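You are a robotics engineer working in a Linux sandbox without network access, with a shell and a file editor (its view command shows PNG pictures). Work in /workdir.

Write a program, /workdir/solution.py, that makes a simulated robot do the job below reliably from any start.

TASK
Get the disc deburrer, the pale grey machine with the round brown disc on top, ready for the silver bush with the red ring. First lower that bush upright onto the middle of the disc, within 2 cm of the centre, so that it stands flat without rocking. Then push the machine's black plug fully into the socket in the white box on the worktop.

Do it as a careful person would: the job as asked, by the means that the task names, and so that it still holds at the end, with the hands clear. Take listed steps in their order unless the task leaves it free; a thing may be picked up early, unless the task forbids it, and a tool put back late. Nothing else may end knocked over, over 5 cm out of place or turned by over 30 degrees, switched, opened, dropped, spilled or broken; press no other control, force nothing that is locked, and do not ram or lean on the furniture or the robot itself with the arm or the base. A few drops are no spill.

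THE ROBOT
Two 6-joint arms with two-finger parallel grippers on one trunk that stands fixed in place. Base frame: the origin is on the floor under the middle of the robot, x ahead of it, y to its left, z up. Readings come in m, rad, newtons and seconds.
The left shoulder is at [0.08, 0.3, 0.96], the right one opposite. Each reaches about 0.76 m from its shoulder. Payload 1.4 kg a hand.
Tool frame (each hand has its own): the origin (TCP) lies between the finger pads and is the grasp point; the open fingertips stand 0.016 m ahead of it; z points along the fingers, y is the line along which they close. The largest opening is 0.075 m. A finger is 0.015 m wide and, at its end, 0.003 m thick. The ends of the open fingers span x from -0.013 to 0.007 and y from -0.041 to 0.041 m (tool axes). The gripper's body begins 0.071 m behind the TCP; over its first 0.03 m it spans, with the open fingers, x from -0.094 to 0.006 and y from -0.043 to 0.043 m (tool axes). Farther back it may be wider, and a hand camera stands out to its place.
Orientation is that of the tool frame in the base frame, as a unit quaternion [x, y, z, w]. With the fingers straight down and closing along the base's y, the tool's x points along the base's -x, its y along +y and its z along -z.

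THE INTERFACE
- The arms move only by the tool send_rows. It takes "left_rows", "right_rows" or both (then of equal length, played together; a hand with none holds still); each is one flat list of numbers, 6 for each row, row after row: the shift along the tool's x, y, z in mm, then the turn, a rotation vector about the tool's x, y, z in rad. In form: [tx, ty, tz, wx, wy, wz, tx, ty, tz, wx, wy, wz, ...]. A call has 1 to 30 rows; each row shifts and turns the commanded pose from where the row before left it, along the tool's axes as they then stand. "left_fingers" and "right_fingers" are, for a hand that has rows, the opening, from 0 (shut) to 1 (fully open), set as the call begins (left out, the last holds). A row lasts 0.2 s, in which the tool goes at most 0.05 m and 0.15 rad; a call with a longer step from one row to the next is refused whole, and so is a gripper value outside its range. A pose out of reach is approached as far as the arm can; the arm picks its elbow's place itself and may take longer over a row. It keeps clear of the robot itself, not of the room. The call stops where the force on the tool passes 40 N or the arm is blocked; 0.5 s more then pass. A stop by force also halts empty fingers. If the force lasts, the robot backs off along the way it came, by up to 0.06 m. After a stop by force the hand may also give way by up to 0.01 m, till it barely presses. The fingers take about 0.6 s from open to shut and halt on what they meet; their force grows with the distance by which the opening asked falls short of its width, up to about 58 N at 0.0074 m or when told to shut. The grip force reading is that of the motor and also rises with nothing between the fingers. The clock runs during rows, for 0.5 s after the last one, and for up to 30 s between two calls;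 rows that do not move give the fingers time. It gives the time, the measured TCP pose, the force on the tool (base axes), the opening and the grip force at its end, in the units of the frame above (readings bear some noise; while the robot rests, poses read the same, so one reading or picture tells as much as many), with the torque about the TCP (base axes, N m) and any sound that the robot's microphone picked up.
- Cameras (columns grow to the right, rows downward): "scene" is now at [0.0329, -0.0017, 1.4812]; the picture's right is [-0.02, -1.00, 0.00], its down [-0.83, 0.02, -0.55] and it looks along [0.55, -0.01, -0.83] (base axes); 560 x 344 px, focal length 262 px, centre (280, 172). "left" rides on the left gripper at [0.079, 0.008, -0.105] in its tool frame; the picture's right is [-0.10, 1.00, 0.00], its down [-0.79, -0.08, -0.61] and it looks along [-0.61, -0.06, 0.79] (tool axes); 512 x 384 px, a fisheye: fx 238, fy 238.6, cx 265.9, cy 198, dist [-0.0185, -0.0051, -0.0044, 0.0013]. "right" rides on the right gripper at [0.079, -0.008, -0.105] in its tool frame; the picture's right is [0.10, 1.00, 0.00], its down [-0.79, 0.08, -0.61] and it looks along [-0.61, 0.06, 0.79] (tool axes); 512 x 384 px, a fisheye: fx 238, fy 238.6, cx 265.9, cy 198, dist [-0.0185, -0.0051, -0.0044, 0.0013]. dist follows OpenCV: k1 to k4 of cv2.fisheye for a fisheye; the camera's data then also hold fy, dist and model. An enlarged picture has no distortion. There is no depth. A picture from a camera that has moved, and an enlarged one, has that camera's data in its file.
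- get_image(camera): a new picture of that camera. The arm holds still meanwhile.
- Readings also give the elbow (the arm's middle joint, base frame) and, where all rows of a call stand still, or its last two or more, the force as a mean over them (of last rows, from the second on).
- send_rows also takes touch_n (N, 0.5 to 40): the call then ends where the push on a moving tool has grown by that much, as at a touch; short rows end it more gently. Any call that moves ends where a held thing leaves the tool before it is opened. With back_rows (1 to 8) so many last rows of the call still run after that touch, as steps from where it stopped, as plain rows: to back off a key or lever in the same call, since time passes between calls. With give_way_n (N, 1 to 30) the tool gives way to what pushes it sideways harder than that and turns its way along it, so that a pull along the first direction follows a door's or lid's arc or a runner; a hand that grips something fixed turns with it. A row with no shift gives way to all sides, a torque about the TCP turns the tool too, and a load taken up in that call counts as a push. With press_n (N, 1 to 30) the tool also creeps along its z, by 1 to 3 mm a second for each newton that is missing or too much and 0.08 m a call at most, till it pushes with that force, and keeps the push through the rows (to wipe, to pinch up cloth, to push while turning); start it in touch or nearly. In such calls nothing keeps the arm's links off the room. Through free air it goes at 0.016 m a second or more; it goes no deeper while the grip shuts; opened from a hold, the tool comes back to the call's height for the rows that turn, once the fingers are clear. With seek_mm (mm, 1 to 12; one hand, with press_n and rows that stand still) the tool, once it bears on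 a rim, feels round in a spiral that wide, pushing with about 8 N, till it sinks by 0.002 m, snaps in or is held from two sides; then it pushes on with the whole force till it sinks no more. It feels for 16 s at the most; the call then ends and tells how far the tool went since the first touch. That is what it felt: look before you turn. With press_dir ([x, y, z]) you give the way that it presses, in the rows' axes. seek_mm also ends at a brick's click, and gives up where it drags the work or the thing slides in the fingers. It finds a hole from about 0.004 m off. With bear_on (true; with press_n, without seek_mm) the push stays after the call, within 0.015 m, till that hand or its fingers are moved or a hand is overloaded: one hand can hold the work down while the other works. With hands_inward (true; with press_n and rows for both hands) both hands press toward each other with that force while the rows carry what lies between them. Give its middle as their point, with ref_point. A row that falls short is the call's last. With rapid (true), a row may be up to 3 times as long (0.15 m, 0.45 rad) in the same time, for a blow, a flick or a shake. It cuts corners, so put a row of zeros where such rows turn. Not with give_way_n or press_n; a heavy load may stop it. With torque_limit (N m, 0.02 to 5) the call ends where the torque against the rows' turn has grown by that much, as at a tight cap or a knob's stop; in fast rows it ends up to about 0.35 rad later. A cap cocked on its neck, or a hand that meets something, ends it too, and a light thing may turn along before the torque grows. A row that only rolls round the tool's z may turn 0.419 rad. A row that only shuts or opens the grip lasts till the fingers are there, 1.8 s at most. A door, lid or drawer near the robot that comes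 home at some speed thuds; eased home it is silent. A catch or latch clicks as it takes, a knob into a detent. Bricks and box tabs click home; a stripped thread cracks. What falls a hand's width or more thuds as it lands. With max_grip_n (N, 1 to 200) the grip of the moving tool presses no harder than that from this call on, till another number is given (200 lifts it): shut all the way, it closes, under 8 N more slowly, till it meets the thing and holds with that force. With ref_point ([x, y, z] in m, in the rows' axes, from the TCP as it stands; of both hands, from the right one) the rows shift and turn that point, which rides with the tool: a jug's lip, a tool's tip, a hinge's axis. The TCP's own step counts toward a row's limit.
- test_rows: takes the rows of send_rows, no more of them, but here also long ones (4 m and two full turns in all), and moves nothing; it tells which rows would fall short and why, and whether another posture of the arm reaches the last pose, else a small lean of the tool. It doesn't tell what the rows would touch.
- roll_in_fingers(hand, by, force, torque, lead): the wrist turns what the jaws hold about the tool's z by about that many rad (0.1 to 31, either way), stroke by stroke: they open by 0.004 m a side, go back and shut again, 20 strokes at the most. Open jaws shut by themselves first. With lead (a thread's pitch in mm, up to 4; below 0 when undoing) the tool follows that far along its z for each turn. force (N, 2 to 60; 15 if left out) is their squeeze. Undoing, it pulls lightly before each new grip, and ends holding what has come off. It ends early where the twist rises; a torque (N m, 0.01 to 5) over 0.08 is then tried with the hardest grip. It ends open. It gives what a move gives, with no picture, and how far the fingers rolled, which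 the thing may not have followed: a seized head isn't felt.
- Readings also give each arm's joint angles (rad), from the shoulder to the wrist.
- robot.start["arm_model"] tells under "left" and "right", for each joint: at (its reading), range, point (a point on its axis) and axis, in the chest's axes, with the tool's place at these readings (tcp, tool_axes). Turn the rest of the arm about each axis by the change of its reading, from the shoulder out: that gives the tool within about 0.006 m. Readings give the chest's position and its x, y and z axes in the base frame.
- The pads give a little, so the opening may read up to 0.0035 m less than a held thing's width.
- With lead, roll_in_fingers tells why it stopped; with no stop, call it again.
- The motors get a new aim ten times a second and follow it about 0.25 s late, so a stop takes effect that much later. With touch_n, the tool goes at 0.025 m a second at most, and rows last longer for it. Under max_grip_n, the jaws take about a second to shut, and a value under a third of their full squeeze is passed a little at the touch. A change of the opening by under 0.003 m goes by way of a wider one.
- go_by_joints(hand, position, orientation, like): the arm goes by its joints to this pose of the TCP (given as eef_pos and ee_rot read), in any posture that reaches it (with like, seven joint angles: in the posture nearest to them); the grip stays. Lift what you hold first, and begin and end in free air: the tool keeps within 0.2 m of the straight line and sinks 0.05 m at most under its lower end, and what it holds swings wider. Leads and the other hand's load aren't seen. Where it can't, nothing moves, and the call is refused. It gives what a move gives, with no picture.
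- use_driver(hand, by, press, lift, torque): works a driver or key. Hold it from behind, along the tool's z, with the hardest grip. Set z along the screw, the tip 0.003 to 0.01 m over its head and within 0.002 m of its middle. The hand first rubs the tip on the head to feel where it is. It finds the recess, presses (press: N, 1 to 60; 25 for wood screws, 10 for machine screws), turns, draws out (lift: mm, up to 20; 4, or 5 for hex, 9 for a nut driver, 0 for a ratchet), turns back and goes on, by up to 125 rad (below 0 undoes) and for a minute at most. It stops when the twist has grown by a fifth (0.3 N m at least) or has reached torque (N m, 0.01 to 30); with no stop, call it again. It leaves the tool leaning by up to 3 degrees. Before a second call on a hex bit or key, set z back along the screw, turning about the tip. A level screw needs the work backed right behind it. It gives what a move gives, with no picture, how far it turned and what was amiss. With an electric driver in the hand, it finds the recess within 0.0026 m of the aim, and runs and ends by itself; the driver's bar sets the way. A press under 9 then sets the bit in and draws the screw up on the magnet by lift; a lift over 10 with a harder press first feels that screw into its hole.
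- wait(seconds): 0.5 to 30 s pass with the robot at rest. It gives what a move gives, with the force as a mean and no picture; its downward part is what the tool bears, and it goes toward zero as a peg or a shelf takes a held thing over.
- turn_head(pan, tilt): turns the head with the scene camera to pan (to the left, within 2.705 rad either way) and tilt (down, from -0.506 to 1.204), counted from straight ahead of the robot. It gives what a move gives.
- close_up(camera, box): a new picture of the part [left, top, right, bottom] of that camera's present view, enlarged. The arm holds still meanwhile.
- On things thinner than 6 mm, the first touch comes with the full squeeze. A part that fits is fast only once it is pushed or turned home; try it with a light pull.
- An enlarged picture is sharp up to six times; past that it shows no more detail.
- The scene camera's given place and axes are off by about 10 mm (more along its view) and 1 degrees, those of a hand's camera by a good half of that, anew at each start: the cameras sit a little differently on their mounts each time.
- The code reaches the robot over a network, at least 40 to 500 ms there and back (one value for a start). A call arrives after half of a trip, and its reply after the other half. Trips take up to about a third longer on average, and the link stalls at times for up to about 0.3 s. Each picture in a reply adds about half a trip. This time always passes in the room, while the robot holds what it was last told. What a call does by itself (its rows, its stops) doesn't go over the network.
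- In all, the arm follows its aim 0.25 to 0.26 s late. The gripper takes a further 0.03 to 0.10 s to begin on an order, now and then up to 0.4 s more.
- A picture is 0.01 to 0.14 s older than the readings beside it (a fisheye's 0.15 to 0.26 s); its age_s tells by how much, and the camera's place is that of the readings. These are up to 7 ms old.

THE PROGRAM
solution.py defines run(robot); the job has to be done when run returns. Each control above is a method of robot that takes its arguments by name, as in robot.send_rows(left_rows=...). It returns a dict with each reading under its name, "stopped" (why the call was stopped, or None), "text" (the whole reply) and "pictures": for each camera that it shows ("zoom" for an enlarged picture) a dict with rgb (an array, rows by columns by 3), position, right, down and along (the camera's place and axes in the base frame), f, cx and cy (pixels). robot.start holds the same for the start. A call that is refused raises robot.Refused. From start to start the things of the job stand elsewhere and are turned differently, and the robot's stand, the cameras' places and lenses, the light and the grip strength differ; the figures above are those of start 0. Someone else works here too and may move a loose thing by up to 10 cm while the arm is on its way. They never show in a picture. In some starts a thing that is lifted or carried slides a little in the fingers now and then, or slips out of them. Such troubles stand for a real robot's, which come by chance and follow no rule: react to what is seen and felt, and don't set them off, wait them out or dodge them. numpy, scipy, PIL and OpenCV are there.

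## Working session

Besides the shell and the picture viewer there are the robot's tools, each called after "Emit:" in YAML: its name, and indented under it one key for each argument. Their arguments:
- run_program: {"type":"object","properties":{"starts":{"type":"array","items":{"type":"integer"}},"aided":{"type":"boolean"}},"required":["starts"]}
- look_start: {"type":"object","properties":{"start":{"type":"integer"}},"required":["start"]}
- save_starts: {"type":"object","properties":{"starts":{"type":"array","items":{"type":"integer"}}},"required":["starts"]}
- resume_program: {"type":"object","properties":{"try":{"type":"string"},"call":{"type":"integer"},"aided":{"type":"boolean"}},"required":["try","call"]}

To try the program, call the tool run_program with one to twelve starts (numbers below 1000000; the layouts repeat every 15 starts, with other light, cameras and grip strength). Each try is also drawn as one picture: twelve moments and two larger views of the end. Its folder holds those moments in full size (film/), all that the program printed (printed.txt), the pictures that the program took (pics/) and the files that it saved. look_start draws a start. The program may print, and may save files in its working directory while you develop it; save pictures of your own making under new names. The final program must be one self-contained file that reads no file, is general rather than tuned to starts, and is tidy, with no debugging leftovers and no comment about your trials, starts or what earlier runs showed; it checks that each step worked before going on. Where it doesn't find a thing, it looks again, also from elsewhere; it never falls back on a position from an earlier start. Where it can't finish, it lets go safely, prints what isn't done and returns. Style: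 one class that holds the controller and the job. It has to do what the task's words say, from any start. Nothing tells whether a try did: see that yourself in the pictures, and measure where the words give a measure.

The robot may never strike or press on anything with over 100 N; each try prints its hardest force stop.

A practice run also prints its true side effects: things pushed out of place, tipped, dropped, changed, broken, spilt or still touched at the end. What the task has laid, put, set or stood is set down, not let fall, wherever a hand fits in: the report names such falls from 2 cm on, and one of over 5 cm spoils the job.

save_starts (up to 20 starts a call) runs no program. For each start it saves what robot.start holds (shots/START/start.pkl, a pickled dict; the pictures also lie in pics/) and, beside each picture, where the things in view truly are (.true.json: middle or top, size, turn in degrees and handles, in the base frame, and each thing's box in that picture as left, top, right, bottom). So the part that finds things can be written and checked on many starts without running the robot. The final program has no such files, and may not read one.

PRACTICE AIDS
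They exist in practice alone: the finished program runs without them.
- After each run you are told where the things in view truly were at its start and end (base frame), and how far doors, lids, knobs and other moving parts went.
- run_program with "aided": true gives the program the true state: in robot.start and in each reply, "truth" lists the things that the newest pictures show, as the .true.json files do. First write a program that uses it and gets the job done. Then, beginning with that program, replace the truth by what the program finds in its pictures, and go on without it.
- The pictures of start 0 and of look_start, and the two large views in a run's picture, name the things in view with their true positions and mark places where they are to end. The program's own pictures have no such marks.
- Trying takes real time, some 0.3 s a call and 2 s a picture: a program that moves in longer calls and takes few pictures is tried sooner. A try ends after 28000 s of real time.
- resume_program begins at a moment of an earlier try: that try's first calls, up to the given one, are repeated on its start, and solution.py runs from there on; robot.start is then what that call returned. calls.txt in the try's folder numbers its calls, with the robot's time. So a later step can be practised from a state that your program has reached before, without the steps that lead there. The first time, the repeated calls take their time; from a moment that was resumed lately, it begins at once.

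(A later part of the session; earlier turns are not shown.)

```bash
cd /workdir/dev; cat p3.py p4.py
```

```text
# ---------------------------------------------------------------- the arm and the hand

JOINTS = [0, 1, 3, 4, 5, 6]                         # the readings that are real joints
STIFFNESS = np.array([80, 80, 80, 10, 10, 10.0])    # N m / rad
ELBOW_STEP = 0.05                                   # a row's change of 1 / elbow angle; faster, the arm trails its readings
GIVE = 0.0004                                       # m / N: how far the arm bends without the readings showing it
FULL = 0.075                                        # the widest opening

# Kinds of grip on the plug: the hand's turn from the cord's heading, its roll, and what speaks against that kind.
# They lie on the flanks, on the ends beside the sleeve, over the upright edges, and over the long edges.
GRIPS = [(swivel + back, roll, drawback) for back in (0, 180) for swivel, roll, drawback in (
    (0, 0, 0), (90, 0, 0), (35, 0, 1.5), (-35, 0, 1.5), (41, 0, 1.1), (-41, 0, 1.1), (48, 0, 0.9), (-48, 0, 0.9),
    (53, 0, 1.2), (-53, 0, 1.2), (0, 32, 1.5), (0, -32, 1.5))]


def hand_pose(place, azimuth, lean, roll=0):
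    """Fingers leaning forward from straight down, toward the azimuth; without roll they close level (degrees)."""
    return pose(place, about(Z, azimuth) @ about(X, roll) @ about(-Y, lean) @ np.diag([-1.0, 1, -1]))


def azimuth_of(hand):
    return (heading(hand[..., :3, 1]) + 90) % 360 - 180


def raised(hand, way):
    """A hand's pose moved upward in the plane of its pads."""
    return moved(hand, way * unit(Z - hand[:3, 1] * hand[2, 1]))


def tilt(P):
    return np.degrees(np.arccos(np.clip(P[..., 2, 2], -1, 1)))


def levelled(P):
    """P set upright by the least turn."""
    axis = np.cross(P[..., :3, 2], Z)
    return moved(P, 0, unit(axis) * np.radians(tilt(P))[..., None])


def forward(arm, q):
    """The tool's pose and Jacobian at joint angles q."""
    P, points, lines = np.eye(4), [], []
    for k in range(6):
        points.append(apply(P, arm["point"][k]) + 0 * q[..., :3])
        lines.append(axes(P) @ arm["axis"][k] + 0 * q[..., :3])
        R = turn((q[..., k, None] - arm["at"][k]) * arm["axis"][k])
        P = P @ pose(arm["point"][k] - R @ arm["point"][k], R)
    P, points, lines = P @ arm["tool"], np.stack(points, -2), np.stack(lines, -2)
    return P, np.concatenate([np.cross(lines, at(P)[..., None, :] - points), lines], -1).swapaxes(-1, -2)


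def solve(arm, goals, margin):
    """Joint angles, a margin short of their limits, that bring the tool to these poses' places, turned most like them."""
    low, high = arm["range"].T + [[0, 0, 0.42, 0, 0, 0], [0] * 6] + np.outer([margin, -margin], [1, 1, 1, 1, 1, 0.3])
    q = arm["at"] + 0 * at(goals)[..., :1]
    for lever in np.geomspace(0.3, 0.015, 18):
        (P, J), over = forward(arm, q), np.clip(q, low, high) - q
        weight = np.r_[1, 1, 1, lever, lever, 2.5 * lever]
        miss, J = twist(P, goals) * weight, J * weight[:, None]
        stiffness = J.swapaxes(-1, -2) @ J + np.eye(6) * ((over != 0) + 0.01 * lever ** 2)[..., None]
        step = np.linalg.solve(stiffness, J.swapaxes(-1, -2) @ miss[..., None] + over[..., None])[..., 0]
        q = q + step / np.maximum(1, np.abs(step).max(-1, keepdims=True) / 0.4)
    return q


def feasible(arm, goals, margin, point=np.zeros(3)):
    """These poses, turned about a point of the tool as far as the arm needs to reach them."""
    arm, goals = dict(arm, tool=arm["tool"] @ pose(point)), goals @ pose(point)
    nearest = forward(arm, solve(arm, goals, margin))[0]
    miss = at(goals) - at(nearest)
    return moved(nearest, miss * (norm(miss, axis=-1, keepdims=True) < 0.003)) @ pose(-point)


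def stages(start, end, shift, angle, eased=False, least=0):
    """Poses on the straight way to the end, in steps of at most this shift and angle."""
    way = twist(start, end)
    count = int(max(norm(way[:3]) / shift, norm(way[3:]) / angle, least) * (1.5 if eased else 1)) + 1
    share = np.linspace(0, 1, count + 1)[1:, None]
    share = share ** 2 * (3 - 2 * share) if eased else share
    return list(moved(start, share * way[:3], share * way[3:]))


def hand_points(width):
    """Points on the fingers, the gripper's body and its camera, in the tool frame."""
    z, share, outer, side = grid(np.linspace(0.016, -0.06, 9), (0, 0.33, 0.67, 1), (0, 1), (1, -1)).T
    back = np.interp(z, (-0.045, -0.035, 0.016), (-0.093, -0.053, -0.005))
    fingers = np.stack([0.007 + share * (back - 0.007), side * outer * (0.008 - 0.31 * z), z], 1)
    body = grid((-0.094, -0.044, 0.006), (-0.045, 0, 0.045), (-0.071, -0.1, -0.15))
    eye = grid((0.069, 0.095), (-0.021, 0, 0.021), (-0.099, -0.125))
    points = np.vstack([fingers, body, eye, grid((0.025, 0.047), (-0.012, 0.012), [-0.112])])
    return points + np.multiply.outer(width, np.outer(np.r_[side, np.zeros(len(points) - len(side))], Y / 2))


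def hand_solids(P, width):
    """What a hand at this pose hides from a camera: two wedges and the gripper's body."""
    z, share, outer = grid((0.016, -0.05), (0, 1), (0, 1)).T
    finger = np.stack([0.007 - share * (0.012 + 1.08 * (0.016 - z)), width / 2 + outer * (0.008 - 0.31 * z), z], 1)
    wedges = [ConvexHull(apply(P, finger * [1, side, 1])).equations for side in (1, -1)]
    body = cuboid(P @ pose([-0.044, 0, -0.14]), (0.05, 0.055, 0.095))
    return [np.unique(planes.round(7), axis=0) for planes in wedges] + [body]


def on_pad(points):
    """How far points, given in the tool frame, lie inside the outline of the pads."""
    x, z = 0.007 - points[..., 0], 0.016 - points[..., 2]
    return np.minimum(np.minimum(x, z), (0.012 + 0.9 * z - x) / np.hypot(1, 0.9))


def closing(kind):
    """The line along which a kind of grip closes, in the plug's frame."""
    return hand_pose(0 * Z, kind[0] - 90, 0, kind[1])[:3, 1]


def snag_cost(hands, kind, draped):
    """How near a finger comes to the sleeve or the cord at these poses of the hand, in the plug's frame. The cord may fold
    back on the side that the hand cannot see, or over the top (draped: to which side)."""
    sleeve = (STUB + np.outer((0, 0.006, 0.012), Y)[:, None] + 0.0053 * about(Y, np.arange(0, 360, 45)) @ X).reshape(-1, 3)
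    cord = grid((-0.005, 0.014), (-0.025, -0.05), (-0.004, 0.006)) * [np.sin(np.radians(kind[0])), 1, 1]
    if draped:
        arc = grid((-0.004, 0.01), (-0.036, -0.022), (0.01, 0.02))
        strand = np.linspace([0.02, -0.008, 0.011], [0.046, 0.002, -0.011], 4)[:, None] + grid([0], (-0.004, 0.006), (-0.005, 0.005))
        cord = np.vstack([arc, *strand]) * [draped, 1, 1]
    spared = np.vstack([sleeve, cord])
    spared = spared[np.abs(spared @ closing(kind)) > np.abs(closing(kind)) @ PLUG - 0.001]
    return 3 * np.exp(on_pad(apply(inv(hands), spared)).max(-1, initial=-1) / 0.002)


def pad_cost(hands, kind, draped):
    """What speaks against these poses of the hand, in the plug's frame, for a kind of grip: too little of the plug
    between the pads, fingers that reach far down, or a snag."""
    body, across = PLUG * grid(*[np.linspace(-1, 1, 7)] * 3), closing(kind)
    cost = kind[2] + snag_cost(hands, kind, draped) + (apply(hands, np.array([0.007, 0, 0.016]))[..., 2] / 0.018 + 0.2) ** 2
    for side in (1, -1):
        inside = on_pad(apply(inv(hands), body[side * body @ across > np.abs(across) @ PLUG - 0.0005]))
        share = (1 / (1 + np.exp((0.002 - inside) / 0.001))).mean(-1)
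        cost = cost + 3 * np.exp(-inside.max(-1) / 0.002) + 0.01 / (share + 0.02) ** 2
    return cost


def plug_grips(draped):
    """The hand's best poses in the plug's frame for each kind of grip and each lean, the kinds' numbers and the costs."""
    lean, depth, ahead = np.meshgrid(np.arange(-60, 101, 5), np.arange(-0.01, 0.015, 0.004), np.arange(-0.03, 0.021, 0.002), indexing="ij")
    grips = []
    for k, (swivel, roll, drawback) in enumerate(GRIPS):
        level = about(Z, swivel - 90) @ about(X, roll)
        hands = hand_pose((ahead[..., None] * X - depth[..., None] * Z) @ level.T, swivel - 90, lean, roll) @ pose([-0.007, 0, -0.016])
        cost = pad_cost(hands, GRIPS[k], draped) + 1e-3 * ahead
        best = (cost == cost.min(-1, keepdims=True)) & (cost < np.minimum(5, cost.min((1, 2), keepdims=True) + 0.6))
        grips.append((hands[best], np.full(best.sum(), k), cost[best]))
    return [np.concatenate(part) for part in zip(*grips)]


def breadth(held):
    """The opening that just takes in a plug at this pose in the tool frame."""
    return 2 * (np.abs(held[..., 1, :3]) @ PLUG + np.abs(held[..., 1, 3]))


def clearance(poses, width, boxes):
    """The least signed distance between these boxes and the hand, at each pose."""
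    shape = np.broadcast_shapes(poses.shape[:-2], np.shape(width))
    poses, width = np.broadcast_to(poses, shape + (4, 4)).reshape(-1, 4, 4), np.broadcast_to(width, shape).ravel()

    def gaps(part):
        columns, least = apply(poses[part], hand_points(width[part])).reshape(-1, 3).T.astype(np.float32, order="C"), np.inf
        for P, half in boxes:
            d = np.abs(np.float32(axes(P).T) @ (columns - np.float32(at(P))[:, None])) - np.float32(half)[:, None]
            least = np.minimum(least, np.sqrt((np.maximum(d, 0) ** 2).sum(0)) + np.minimum(d.max(0), 0))
        return least.reshape(len(part), -1).min(1)

    return in_parts(gaps, np.arange(len(poses)), 500).reshape(shape)


def arm_model(start, hand):
    model, chest = start["arm_model"][hand], pose(start["chest position"], np.transpose(start["chest axes"]))
    part = {key: np.array(model[key], float)[JOINTS] for key in ("at", "range", "point", "axis")}
    tool = pose(model["tcp"], Rotation.from_matrix(np.transpose(model["tool_axes"])).as_matrix())
    return dict(part, point=apply(chest, part["point"]), axis=unit(part["axis"] @ axes(chest).T), tool=chest @ tool)


class Job:
    """Moves both arms and does the job. Places are given in the frame that the head's camera sees."""

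    def __init__(self, robot):
        self.robot, self.now = robot, dict(robot.start)
        self.wide = robot.start["pictures"]["scene"]
        hands = ("left", "right")
        self.arm = {hand: arm_model(robot.start, hand) for hand in hands}
        self.aim = {hand: self.read(hand) for hand in hands}        # the commanded pose
        self.home = dict(self.aim)
        self.fisheye = {hand: robot.start["pictures"][hand] for hand in hands}
        self.mount = {hand: inv(self.read(hand)) @ camera(self.fisheye[hand])["pose"] for hand in hands}
        self.lens_shift = {hand: np.zeros(3) for hand in hands}     # where its camera truly sits on the hand
        self.fault = {hand: np.zeros(9) for hand in hands}          # errors of six joints and of the frame's origin
        self.doubt = {hand: np.diag(np.r_[np.radians([1, 1, 1.5, 3.5, 3, 2.5]), [0.015] * 3] ** 2) for hand in hands}
        self.force = dict.fromkeys(hands, 0.0)                      # upward, N
        self.boxes, self.white, self.unrest, self.tried = {}, {}, 0, []
        self.plug, self.draped, self.snapped, self.detour = np.eye(4), 0, False, 2.5

    # ------------------------------------------------------------ moving

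    def read(self, hand):
        return pose(self.now[hand + "_eef_pos"], Rotation.from_quat(self.now[hand + "_ee_rot"]).as_matrix())

    def joints(self, hand):
        return np.array(self.now[hand + "_joint angles"])[JOINTS]

    def width(self, hand):
        return self.now[hand + "_gripper_width"]

    def effect(self, hand, q):
        """How the nine errors shift and turn the tool."""
        return np.hstack([forward(self.arm[hand], q)[1], np.eye(6, 3)])

    def where(self, hand):
        """The tool's pose, corrected by what its camera has seen."""
        off = self.effect(hand, self.joints(hand)) @ self.fault[hand]
        return moved(self.read(hand), off[:3], off[3:])

    def send(self, hand, aims, opening=None, **options):
        """Play one row to each of these commanded poses. Tells whether all were played."""
        if opening is not None:
            options[hand + "_fingers"] = float(np.clip(opening / FULL, 0, 1))
        for first in range(0, len(aims), 30):
            part, before = np.array(aims[first:first + 30]), self.joints(hand)
            steps = twist(np.eye(4), inv(np.concatenate([[self.aim[hand]], part[:-1]])) @ part)
            reply = self.robot.send_rows(**{hand + "_rows": (steps * spread(1000, np.degrees(1))).ravel().tolist()}, **options)
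            self.now.update(reply)
            self.snapped |= "snap" in str(reply.get("heard"))
            self.unrest = min(2, 0.6 + 4 * abs(1 / self.joints(hand)[2] - 1 / before[2]))
            self.doubt[hand] += np.diag(np.r_[0.03 * (self.joints(hand) - before), 0, 0, 0] ** 2)
            if reply["stopped"]:
                self.aim[hand], self.force[hand] = self.read(hand), 0.0
                return False
            self.aim[hand] = part[-1]
        return True

    def glide(self, hand, aims, speed=0.15, **options):
        """Take the command through these poses on straight lines, easing in and out, and rest."""
        path, rows = [self.aim[hand]], [self.aim[hand]]
        for aim in aims:
            path += stages(path[-1], aim, 0.2 * speed, min(0.13, 1.2 * speed), True)
        swings = np.abs(np.diff(1 / solve(self.arm[hand], np.array(path), 0.03)[:, 2])) / ELBOW_STEP
        for aim, swing in zip(feasible(self.arm[hand], np.array(path[1:]), 0.03), swings):
            rows += stages(rows[-1], aim, 0.048, 0.145, least=swing)
        return self.send(hand, rows[1:] + rows[-1:] * int(min(6, 1 + swings.sum() / 3)), **options)

    def aim_for(self, hand, goal):
        """The command under which the tool truly stands at the goal and exerts the force that is set."""
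        q = solve(self.arm[hand], goal, 0)
        off = self.effect(hand, q) @ self.fault[hand]
        return self.loaded(hand, moved(goal, -off[:3], -off[3:]), q, self.force[hand] * Z)

    def loaded(self, hand, aim, q, force):
        """A command with the lead that the soft joints, at angles q, need for this force."""
        P, J = forward(self.arm[hand], q)
        lead = twist(P, forward(self.arm[hand], q + J[:3].T @ force / STIFFNESS)[0])
        return moved(aim, lead[:3], lead[3:])

    def exert(self, hand, force, **options):
        """Make the tool bear a weight where it is, or with a negative force, press down."""
        change, self.force[hand] = force - self.force[hand], force
        return self.glide(hand, [self.loaded(hand, self.aim[hand], self.joints(hand), change * Z)], **options)

    def set_down(self, hand):
        """Let the soft joints give their load over to what is just beneath, then stop pressing."""
        for _ in range(12):
            self.exert(hand, self.force[hand] - 0.8, speed=0.03)
            if self.aim[hand][2, 3] < self.read(hand)[2, 3] - 0.005:
                break
        self.force[hand] = 0.0
        self.glide(hand, [self.read(hand)], 0.05)

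    def ease(self, hand):
        """Go from pressing hard to pressing lightly, without lifting what was pressed."""
        here, self.force[hand] = moved(self.where(hand), -GIVE * (self.force[hand] + 4) * Z), -4.0
        self.go(hand, here, speed=0.06)

    def go(self, hand, *goals, **options):
        """Go to these poses. Near full stretch the joints' friction reads as a great force: such a stop is not final."""
        for goal in goals:
            for tries in range(4):
                if self.glide(hand, [self.aim_for(hand, goal)], **options):
                    break
                if tries == 3 or self.joints(hand)[2] > 0.7:
                    return False
        return True

    def settle(self, hand, goal, within=0.0015, tries=6, point=np.zeros(3), lead=0.028):
        """Lead the command beyond the goal, by so much at most, till the soft joints have brought a point of the tool there.
        A tool that presses down keeps its height. Gives the distance that is left."""
        for done in range(tries + 1):
            miss = twist(self.where(hand) @ pose(point), goal @ pose(point))
            left = norm(miss[:3])
            miss[:3] *= (1.5, 1.5, 0) if self.force[hand] < 0 else (1, 1, 0.75 if miss[2] < 0 else 1)
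            aim = moved(self.aim[hand] @ pose(point), miss[:3], miss[3:]) @ pose(-point)
            arrived = norm(miss[:3] / within) < 1 and norm(miss[3:]) < 0.02
            if arrived or done == tries or norm(at(aim) - at(self.aim_for(hand, goal))) > lead:
                return left
            self.glide(hand, [aim], 0.05)

    def fingers(self, hand, opening, **options):
        self.send(hand, [self.aim[hand]] * 4, opening, **options)
        return self.width(hand)

    def reachable(self, hand, goals, point=np.zeros(3), margin=0.1):
        """These poses, turned about a point of the tool as far as the arm needs."""
        arm, shift = dict(self.arm[hand], at=self.arm[hand]["at"] - self.fault[hand][:6]), self.fault[hand][6:]
        return moved(feasible(arm, moved(goals, -shift), margin, point), shift)

    def crowding(self, poses, opening):
        """How near the hand comes to the things at these poses; 1 is a touch."""
        gap = clearance(poses, opening, self.boxes.values())
        return np.exp(-gap / 0.005) + (np.minimum(gap, 0) / 0.0025) ** 2

    def repetition(self, poses):
        """How like these grips are to those tried before."""
        return sum(0.7 * np.exp(-((twist(before, poses) / spread(0.02, 15)) ** 2).sum(-1)) for before in self.tried)

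    def strain(self, hand, poses, opening, rise=0.03):
        """How near these poses, and those a little higher, come to the arm's limits and to the things; 1 is too near."""
        both = np.stack([poses, moved(poses, rise * Z)])
        short = norm(twist(both, self.reachable(hand, both, margin=0.3)), axis=-1).max(0)
        return (short / 0.1) ** 2 + 1.5 * self.crowding(poses, opening)

    # ------------------------------------------------------------ looking

    def surface(self, centre, span, step):
        """Points on whatever is uppermost, within span of a centre."""
        offsets = np.arange(-span, span + step / 2, step)
        points = grid(centre[0] + offsets, centre[1] + offsets, [self.table])
        for P, half in (box for name, box in self.boxes.items() if name != "bin"):
            over = (np.abs(apply(inv(P), points)[:, :2]) < half[:2]).all(1)
            points[over, 2] = np.maximum(points[over, 2], P[2, 3] + half[2])
        return points

    def screens(self, *names):
        return [cuboid(*self.boxes[name]) for name in names if name in self.boxes]

    def close_up(self, name, low, high, size):
        low, high = np.clip(low, 0, size - 20), np.clip(high, 20, size)
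        box = [int(v) for v in np.r_[low, np.maximum(high, low + 20)]]
        return camera(self.robot.close_up(camera=name, box=box)["pictures"]["zoom"])

    def head_view(self, point, span):
        """An enlarged picture from the head, span metres wide round a point."""
        cam = camera(self.wide)
        half = span / 2 * scale(cam, point) * cam["size"] / cam["size"][0]
        return self.close_up("scene", project(cam, point) - half, project(cam, point) + half, cam["size"])

    def face(self, pan, down):
        self.now.update(self.robot.turn_head(pan=float(pan), tilt=float(down)))
        self.wide = self.robot.get_image(camera="scene")["pictures"]["scene"]

    def hand_view(self, hand, points, margin=0.012):
        """An enlarged picture from a hand, once it has come to rest, that takes in these points."""
        if self.unrest:
            self.now.update(self.robot.wait(seconds=float(self.unrest)))
            self.unrest = 0
        lens, shift = self.fisheye[hand], pose(self.lens_shift[hand])
        seen = apply(inv(self.where(hand) @ shift @ self.mount[hand]), np.atleast_2d(points))
        angles = np.arccos(unit(seen)[:, 2:]) * unit(seen[:, :2])
        uv, pad = [lens["cx"], lens["cy"]] + lens["f"] * angles, lens["f"] * margin / norm(seen, axis=1, keepdims=True)
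        low, high = (uv - pad).min(0), (uv + pad).max(0)
        size = np.array(lens["rgb"].shape[1::-1])
        half = np.clip((high - low).max() / 2, 45, 160)
        middle = np.clip((low + high) / 2, half, size - half)
        cam = self.close_up(hand, middle - half, middle + half, size)
        cam["pose"] = self.where(hand) @ shift @ inv(self.read(hand)) @ cam["pose"]
        cam["screens"] = hand_solids(self.where(hand), self.width(hand))[:2]
        return cam

    def calibrate(self, hand, side):
        """Find where the camera sits on the hand, from the open fingertips against the light room."""
        self.glide(hand, [hand_pose(at(self.home[hand]) + [-0.025, 0, 0.095], 0, 15)])
        for lean, azimuth in ((70, 0), (75, 20), (75, -20), (65, 35)):
            self.go(hand, hand_pose([0.46, side * 0.28, self.table + 0.23], side * azimuth, lean), opening=FULL)
            tips = apply(self.where(hand), grid([0.007], np.array([-1, 1]) * (self.width(hand) / 2 + 0.0015), [0.016]))
            cam = self.hand_view(hand, tips, 0.025)
            spots = [find_fingertip(cam, tip, axes(self.where(hand)) @ [0.4, 0, 1]) for tip in tips]
            if all(spot is not None for spot in spots):
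                across = np.array([np.eye(3) - np.outer(d, d) for d in ray(cam, np.array(spots))])
                eye = np.linalg.solve(across.sum(0), (across @ tips[..., None]).sum(0)[:, 0])
                if norm(across @ (tips - eye)[..., None], axis=1).max() < 0.0015 and norm(eye - at(cam["pose"])) < 0.03:
                    self.lens_shift[hand] = (eye - at(cam["pose"])) @ axes(self.where(hand))
                    return
        raise RuntimeError(f"the {hand} camera does not show the fingertips")

    def lever(self, hand, point):
        """How the nine errors shift and turn a point that rides with the tool."""
        H = self.effect(hand, self.joints(hand))
        H[:3] += np.cross(H[3:].T, point - at(self.where(hand))).T
        return H

    def bearings(self, hand, cam, finder, known, least):
        """Correct the hand's pose by a fixed thing whose pose is known; the greater the correction, the clearer it must show.
        Gives that thing's pose in the picture, or None."""
        self.doubt[hand] += np.diag(np.r_[np.radians([0.1, 0.1, 0.1, 0.4, 0.3, 0.3]), [0.0015] * 3] ** 2)
        doubt, H = self.doubt[hand], self.lever(hand, at(known))
        sigma = np.sqrt(np.diag(H @ doubt @ H.T)) + spread(0.004, 1)
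        found = finder(cam, known, sigma, min(0.08, 2.5 * sigma[:3].max() + 0.01))
        if found["shown"] < 0.25:
            return None
        noise = inv(found["info"] + np.diag(spread(0.1, 30) ** -2.0)) + np.diag(spread(0.0002, 0.3) ** 2)
        weight, miss = inv(H @ doubt @ H.T + noise), twist(found["pose"], known)
        if found["score"] < min(0.65, least + 0.015 * miss @ weight @ miss):
            return None
        self.fault[hand] += doubt @ H.T @ weight @ miss
        self.doubt[hand] = doubt - doubt @ H.T @ weight @ H @ doubt
        return found["pose"]

    def survey(self):
        """Find the machine, the socket and the bin from the head."""
        for pan, down in ((None, None), (0, 0.8), (0.6, 0.8), (-0.6, 0.8), (0, 0.45), (1.2, 0.8), (-1.2, 0.8)):
            if pan is not None:
                self.face(pan, down)
            for disc in find_discs(camera(self.wide)):
                way = disc - 0.05 * Z - self.wide["position"]
                self.face(np.radians(heading(way)), np.arctan2(-way[2], norm(way[:2])))
                if self.survey_round(disc):
                    return
        raise RuntimeError("the deburrer and its socket are not to be seen")

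    def survey_round(self, disc):
        whole = self.head_view(disc - 0.05 * Z, 0.8)
        socket = find_socket(whole, pose(disc - 0.057 * Z), spread((0.3, 0.3, 0.03), (1.5, 1.5, 30)), 0.3)
        if socket["score"] < 0.3:
            return False
        cam = self.head_view(at(socket["pose"]), 0.25)
        socket = find_socket(cam, socket["pose"], spread(0.02, (1.5, 1.5, 5)), 0.03)
        if socket["score"] < 0.55:
            return False
        self.socket, self.white["scene"] = levelled(socket["pose"]), plate_colour(cam, socket["pose"])
        self.table, R = self.socket[2, 3] - 0.039, axes(self.socket)
        cam = self.head_view(disc - 0.03 * Z, 0.4)
        disc = on_level(cam, project(cam, disc), self.table + 0.096)
        machine = find_machine(cam, pose(disc, R), spread((0.02, 0.02, 0.002), (1, 1, 3)), 0.03)
        if machine["score"] < 0.5:
            return False
        self.machine = levelled(machine["pose"])
        self.edge = find_edge(whole, self.socket @ pose(-0.039 * Z))
        self.boxes = dict(table=(self.socket @ pose([0.3, self.edge + 0.4, -0.089]), (0.4, 0.4, 0.05)),
                          beyond=(self.socket @ pose([0.3, self.edge - 0.4, -0.089]), (0.4, 0.3, 0.05)),
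                          socket=(self.socket @ pose(-0.0195 * Z), (0.042, 0.042, 0.0195)),
                          case=(self.machine @ pose(-0.0535 * Z), (0.08, 0.085, 0.0425)),
                          disc=(self.machine @ pose(-0.005 * Z), (0.06, 0.06, 0.005)))
        self.boxes.update(zip(["bin"], find_bin(whole, self.table, R)))
        return True

    def park(self, hand):
        """Take a hand back over the things, to beside its place at the start."""
        here = self.where(hand)
        side = np.sign(self.home[hand][1, 3])
        clear = hand_pose([0.42, side * 0.3, self.table + 0.22], 0, 50)
        self.go(hand, moved(here, max(0, self.table + 0.2 - here[2, 3]) * Z - 0.04 * unit(here[:3, 2] * [1, 1, 0])), clear)
```

```bash
cd /workdir/dev; cat p5.py
```

```text
    # ------------------------------------------------------------ the bush (left hand)

    def machine_bearings(self):
        corners = apply(self.machine, grid((-0.08, 0.08), (-0.085, 0.085), (-0.06, 0)))
        return self.bearings("left", self.hand_view("left", corners, 0.02), find_machine, self.machine, 0.56) is not None

    def bush_from_head(self):
        """Search the worktop round the machine, with the hand aside."""
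        for place, azimuth in (([-0.18, 0.22, 0.12], -25), ([-0.2, 0.38, 0.14], -35), ([-0.22, 0.1, 0.16], 0)):
            self.go("left", self.reachable("left", hand_pose(at(self.machine) + place, azimuth, 45)))
            self.tag = 'first'  # dev
            self.machine_bearings()
            for side in (0.1, 0.25, -0.1):
                centre = at(self.machine) + [-0.03, side, -0.06]
                cam = self.head_view(centre, 0.45)
                cam["screens"] = self.screens("case", "bin")
                for lying, step in ((False, 0.002), (True, 0.003)):
                    poses = bush_poses(cam, self.surface(centre, 0.2, step), lying)
                    found = find_bush(cam, poses, spread((0.01, 0.01, 0.003), (2, 2, 5)))
                    if found["score"] > 0.58:
                        return found["pose"]
        raise RuntimeError("the bush is not to be seen")

    def bush_at_hand(self, expected, span, degrees):
        """The bush as the left camera sees it, near an expected pose, or None."""
        cam = self.hand_view("left", apply(expected, np.outer((0, BUSH_HEIGHT), Z)), 0.025 + span)
        offsets, turns = np.linspace(-span, span, 13), np.radians(np.linspace(-degrees, degrees, 7))
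        middle = pose(BUSH_HEIGHT / 2 * Z)
        poses = moved(expected @ middle, grid(offsets, offsets, offsets)[:, None], np.outer(turns, self.where("left")[:3, 1]))
        found = find_bush(cam, poses.reshape(-1, 4, 4) @ inv(middle), spread(0.006, 3))
        self.say('bush %.2f %.2f' % (found['score'], found['shown']))  # dev
        return found["pose"] if found["score"] > 0.45 else None

    def plan_bush(self, bush):
        """The hand's pose on the bush, as low as there is room for, from which it also reaches the disc."""
        height, azimuth, lean = np.meshgrid((0.025, 0.031, 0.049), np.arange(-80, 51, 5), np.arange(25, 71, 5), indexing="ij")
        grips, ends = [hand_pose(at(P) + height[..., None] * Z, azimuth, lean) @ pose(-0.003 * Z) for P in (bush, self.machine)]
        cost = self.strain("left", grips, 0.054, self.machine[2, 3] + 0.025 - bush[2, 3]) + self.strain("left", ends, 0.054).min(1, keepdims=True)
        cost += (azimuth / 250) ** 2 + ((lean - 45) / 45) ** 2 + (height - 0.025) / 0.02 + self.repetition(grips)
        self.say('plan bush', np.round(cost.min(), 2), [v.flat[cost.argmin()] for v in (height, azimuth, lean)], loud=True)  # dev
        return grips.reshape(-1, 4, 4)[cost.argmin()]

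    def plan_righting(self, bush):
        """The hand's pose on the neck of the lying bush, with the pads clear of the barrel so that it can swing, and its cost."""
        along = unit(bush[:3, 2] * [1, 1, 0])
        back, askew, lean, roll = grid((0, 180), np.arange(-20, 21, 10), np.arange(0, 66, 5), np.arange(-25, 26, 5)).T
        neck, azimuth = apply(bush, RING * Z), heading(along) + back + askew
        below = about(Z, azimuth) @ about(X, roll) @ (-0.008 * Z)
        grips = hand_pose(neck + below, azimuth, lean, roll) @ pose([-0.007, 0, -0.016])
        pad = grid(np.linspace(-0.045, 0.007, 53), [0], np.linspace(-0.024, 0.016, 41))
        pad = apply(inv(bush) @ grips, pad[on_pad(pad) > -0.0005])
        lowest = np.where(norm(pad[..., :2], axis=-1) < 0.012, pad[..., 2], np.inf).min(1)
        grips = moved(grips, np.outer(0.04 - lowest, along))
        cost = self.strain("left", grips, 0.038, 0.06) + (askew / 15) ** 2 + (roll / 20) ** 2 + ((lean - 20 - back / 6) / 45) ** 2
        cost += self.repetition(grips)
        self.say('plan righting', np.round(cost.min(), 2), [v[cost.argmin()] for v in (azimuth, askew, lean, roll)], loud=True)  # dev
        return grips[cost.argmin()], cost.min()

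    def plan_turning(self, bush):
        """The hand's pose on the barrel of the lying bush, askew as far as need be, its cost and its opening."""
        back, askew, lean, roll = grid((0, 180), np.arange(-42, 43, 6), np.arange(10, 66, 5), np.arange(-20, 21, 10)).T
        azimuth, opening = heading(bush[:3, 2]) + back + askew, 0.048 + 0.0003 * np.abs(askew)
        grips = hand_pose(apply(bush, 0.018 * Z) - 0.006 * Z, azimuth, lean, roll) @ pose([0, 0, -0.012])
        cost = self.strain("left", grips, opening, 0.06) + (askew / 35) ** 2 + (roll / 20) ** 2 + ((lean - 35) / 45) ** 2
        best = np.argmin(cost + self.repetition(grips))
        self.say('plan turning', np.round(cost[best], 2), [v[best] for v in (azimuth, askew, lean, roll)], loud=True)  # dev
        return grips[best], cost[best], opening[best]

    def reach_bush(self, bush, grip, opening):
        """Bring the open fingers round the bush, looking at it on the way down. Tells whether they got there."""
        self.go("left", self.reachable("left", moved(grip, max(0.07, self.table + 0.16 - grip[2, 3]) * Z)), opening=opening)
        for rise, span in ((0.07, 0.014), (0.03, 0.008)):
            hover = self.reachable("left", raised(grip, rise))
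            self.go("left", hover, speed=0.08)
            if self.settle("left", hover, (0.002, 0.002, 0.004), 4) > 0.01:
                break
            self.tag = 'rise %g' % rise  # dev
            seen = self.bush_at_hand(bush, span, 3)
            if seen is None:
                break
            shift = apply(seen, BUSH_HEIGHT / 2 * Z) - apply(bush, BUSH_HEIGHT / 2 * Z)
            self.say('bush shift', _mm(shift), 'tilt %.1f' % tilt(seen), self.true(BUSH))  # dev
            bush, grip = moved(bush, shift), moved(grip, shift)
            self.settle("left", moved(hover, shift), (0.002, 0.002, 0.008), 3)
        else:
            self.settle("left", self.reachable("left", raised(grip, 0.012)), (0.002, 0.002, 0.005), 3)
            if self.settle("left", self.reachable("left", grip), 0.002) < 0.008:
                self.bush_held = inv(self.where("left")) @ bush
                return True
        self.tried.append(grip)
        return False

    def holds_bush(self):
        return 2 * NECK - 0.006 < self.width("left") < 2 * BARREL + 0.003

    def swing_bush(self, grip, angle):
        """From this grip on the lying bush, take its neck so many degrees over the edge of its foot.
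        As far as there is room, the hand turns along and levels its fingers."""
        bush, shares = grip @ self.bush_held, np.linspace(0, angle / 90, 4)
        neck, edge = apply(bush, 0.05 * Z), at(bush) - BARREL * Z
        pivot, across = apply(inv(grip), neck), unit(np.cross(neck - edge, Z))
        helping = np.cross(grip[:3, 1], across) * np.sign(grip[:3, 1] @ across) + 0.3 * across
        swing = pose(edge, about(across, angle)) @ pose(-edge)
        goals = moved(grip @ pose(pivot), apply(swing, neck) - neck, np.outer(shares, helping)) @ pose(-pivot)
        cost = self.strain("left", goals, 2 * NECK) + (norm(helping) * (1 - shares) / 0.4) ** 2
        goal, self.force["left"] = self.reachable("left", goals[cost.argmin()], pivot), 1.0 * (angle > 0)
        self.go("left", goal, speed=0.04)
        self.settle("left", goal, 0.003, 3, pivot)
        self.say('arc', angle, self.width('left'), self.true(BUSH), loud=True)  # dev
        return swing @ bush

    def turn_bush(self, bush, grip, opening):
        """Lay the lying bush lengthwise beside the machine, where the hand has room to right it."""
        if self.reach_bush(bush, grip, opening) and self.fingers("left", 0) > 0.02:
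            self.say('turning', self.width('left'), self.true(BUSH), loud=True)  # dev
            here = self.where("left")
            place = apply(self.machine, np.array([-0.03, 0.143, here[2, 3] - self.machine[2, 3]]))
            goals = moved(here, place - at(here), np.outer(np.radians(np.arange(-60, 61, 5)), Z))
            goal = goals[np.argmin(self.strain("left", goals, opening) + (azimuth_of(goals) / 15) ** 2)]
            self.go("left", self.reachable("left", goal), speed=0.05)
            self.settle("left", self.reachable("left", goal), 0.005, 3)
            self.say('turned', self.width('left'), self.true(BUSH), loud=True)  # dev

    def right_bush(self, bush):
        """Stand the lying bush up, with a squeeze that lifts its neck and yet lets it swing."""
        (grip, cost), (other, other_cost, opening) = self.plan_righting(bush), self.plan_turning(bush)
        if cost > other_cost + 1.5:
            return self.turn_bush(bush, other, opening)
        if not self.reach_bush(bush, grip, 0.04):
            return
        grip, opening = self.where("left"), 2 * NECK - 0.0009
        for _ in range(4):
            self.fingers("left", opening)
            self.tag = 'swung'  # dev
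            seen = self.bush_at_hand(self.swing_bush(grip, 25), 0.012, 25)
            if seen is None or tilt(seen) < 81:
                for angle in (45, 62, 76, 88):
                    self.swing_bush(grip, angle)
                return
            opening += 0.00025 * np.sign(seen[2, 3] - self.table - BARREL - 0.008)
            self.swing_bush(grip, 0)
            self.fingers("left", 0.032)

    def set_bush(self):
        """Grip the bush, carry it over the machine and lower it onto the middle of the disc. Tells whether it got there."""
        self.fingers("left", 0)
        self.say('bush width %.1f' % (1000 * self.width('left')), self.true(BUSH), loud=True)  # dev
        here = self.where("left")
        bush, self.force["left"] = here @ self.bush_held, BUSH_WEIGHT
        if not self.holds_bush() or not self.go("left", moved(here, (self.machine[2, 3] + 0.025 - bush[2, 3]) * Z), speed=0.1):
            return False
        turns = np.arange(-100, 101, 5)
        for _ in range(2):
            self.tag = 'held'  # dev
            bush = self.bush_at_hand(self.where("left") @ self.bush_held, 0.012, 20)
            if bush is None or not self.holds_bush():
                return False
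            self.say('in hand', _mm(twist(self.where('left') @ self.bush_held, bush)), self.width('left'), self.true(BUSH), loud=True)  # dev
            self.bush_held = inv(self.where("left")) @ bush
            ends = pose(at(self.machine), about(Z, turns) @ axes(levelled(bush))) @ inv(self.bush_held)
            end = ends[np.argmin(self.strain("left", ends, FULL) + (turns / 300) ** 2)]
            over = moved(end, max(0.025, self.machine[2, 3] + 0.05 - (end @ self.mount["left"])[2, 3]) * Z)
            if len(turns) > 1:
                if not self.go("left", over, speed=0.1):
                    return False
                self.settle("left", over, 0.004, 2)
                if not self.machine_bearings():
                    self.go("left", moved(over, [-0.015, 0, 0.015]), speed=0.06)
                    self.machine_bearings()
                turns = np.zeros(1)
        self.go("left", moved(end, 0.018 * Z), speed=0.05)
        self.settle("left", moved(end, 0.012 * Z), (0.002, 0.002, 0.004), 3)
        self.settle("left", moved(end, 0.005 * Z), (0.002, 0.002, 0.003), 3)
        self.say('low', self.true(BUSH), loud=True)  # dev
        if not self.holds_bush():
            return False
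        self.set_down("left")
        self.say('down', _mm(twist(end, self.where('left'))), self.true(BUSH), loud=True)  # dev
        self.fingers("left", FULL)
        return True

    def let_go(self, hand, opening, rise):
        """Open the fingers and lift them clear."""
        self.fingers(hand, opening)
        self.force[hand], here = 0.0, self.where(hand)
        self.go(hand, self.reachable(hand, moved(here, rise * Z - 0.015 * unit(here[:3, 2] * [1, 1, 0]))), speed=0.08)

    def stand_bush(self):
        self.calibrate("left", 1)
        for _ in range(12):
            bush = self.bush_from_head()
            self.say('bush from head', _mm(at(bush) - at(self.machine)), self.true(BUSH), loud=True)  # dev
            if norm(at(bush) - at(self.machine)) < 0.0165 and tilt(bush) < 8:
                self.boxes["bush"] = (bush @ pose(BUSH_HEIGHT / 2 * Z), np.array([BARREL, BARREL, BUSH_HEIGHT / 2]) + 0.015)
                return
            if tilt(bush) > 45:
                self.right_bush(bush)
            elif self.reach_bush(bush, self.plan_bush(bush), 0.05) and self.set_bush():
                self.go("left", raised(self.where("left"), 0.015) @ pose(-0.06 * Z), speed=0.08)
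                continue
            self.say('failed', self.width('left'), self.true(BUSH), loud=True)  # dev
            self.let_go("left", max(0.05, self.width("left") + 0.012), max(0.02, self.table + 0.18 - self.where("left")[2, 3]))
        raise RuntimeError("the bush does not stand on the middle of the disc")
```

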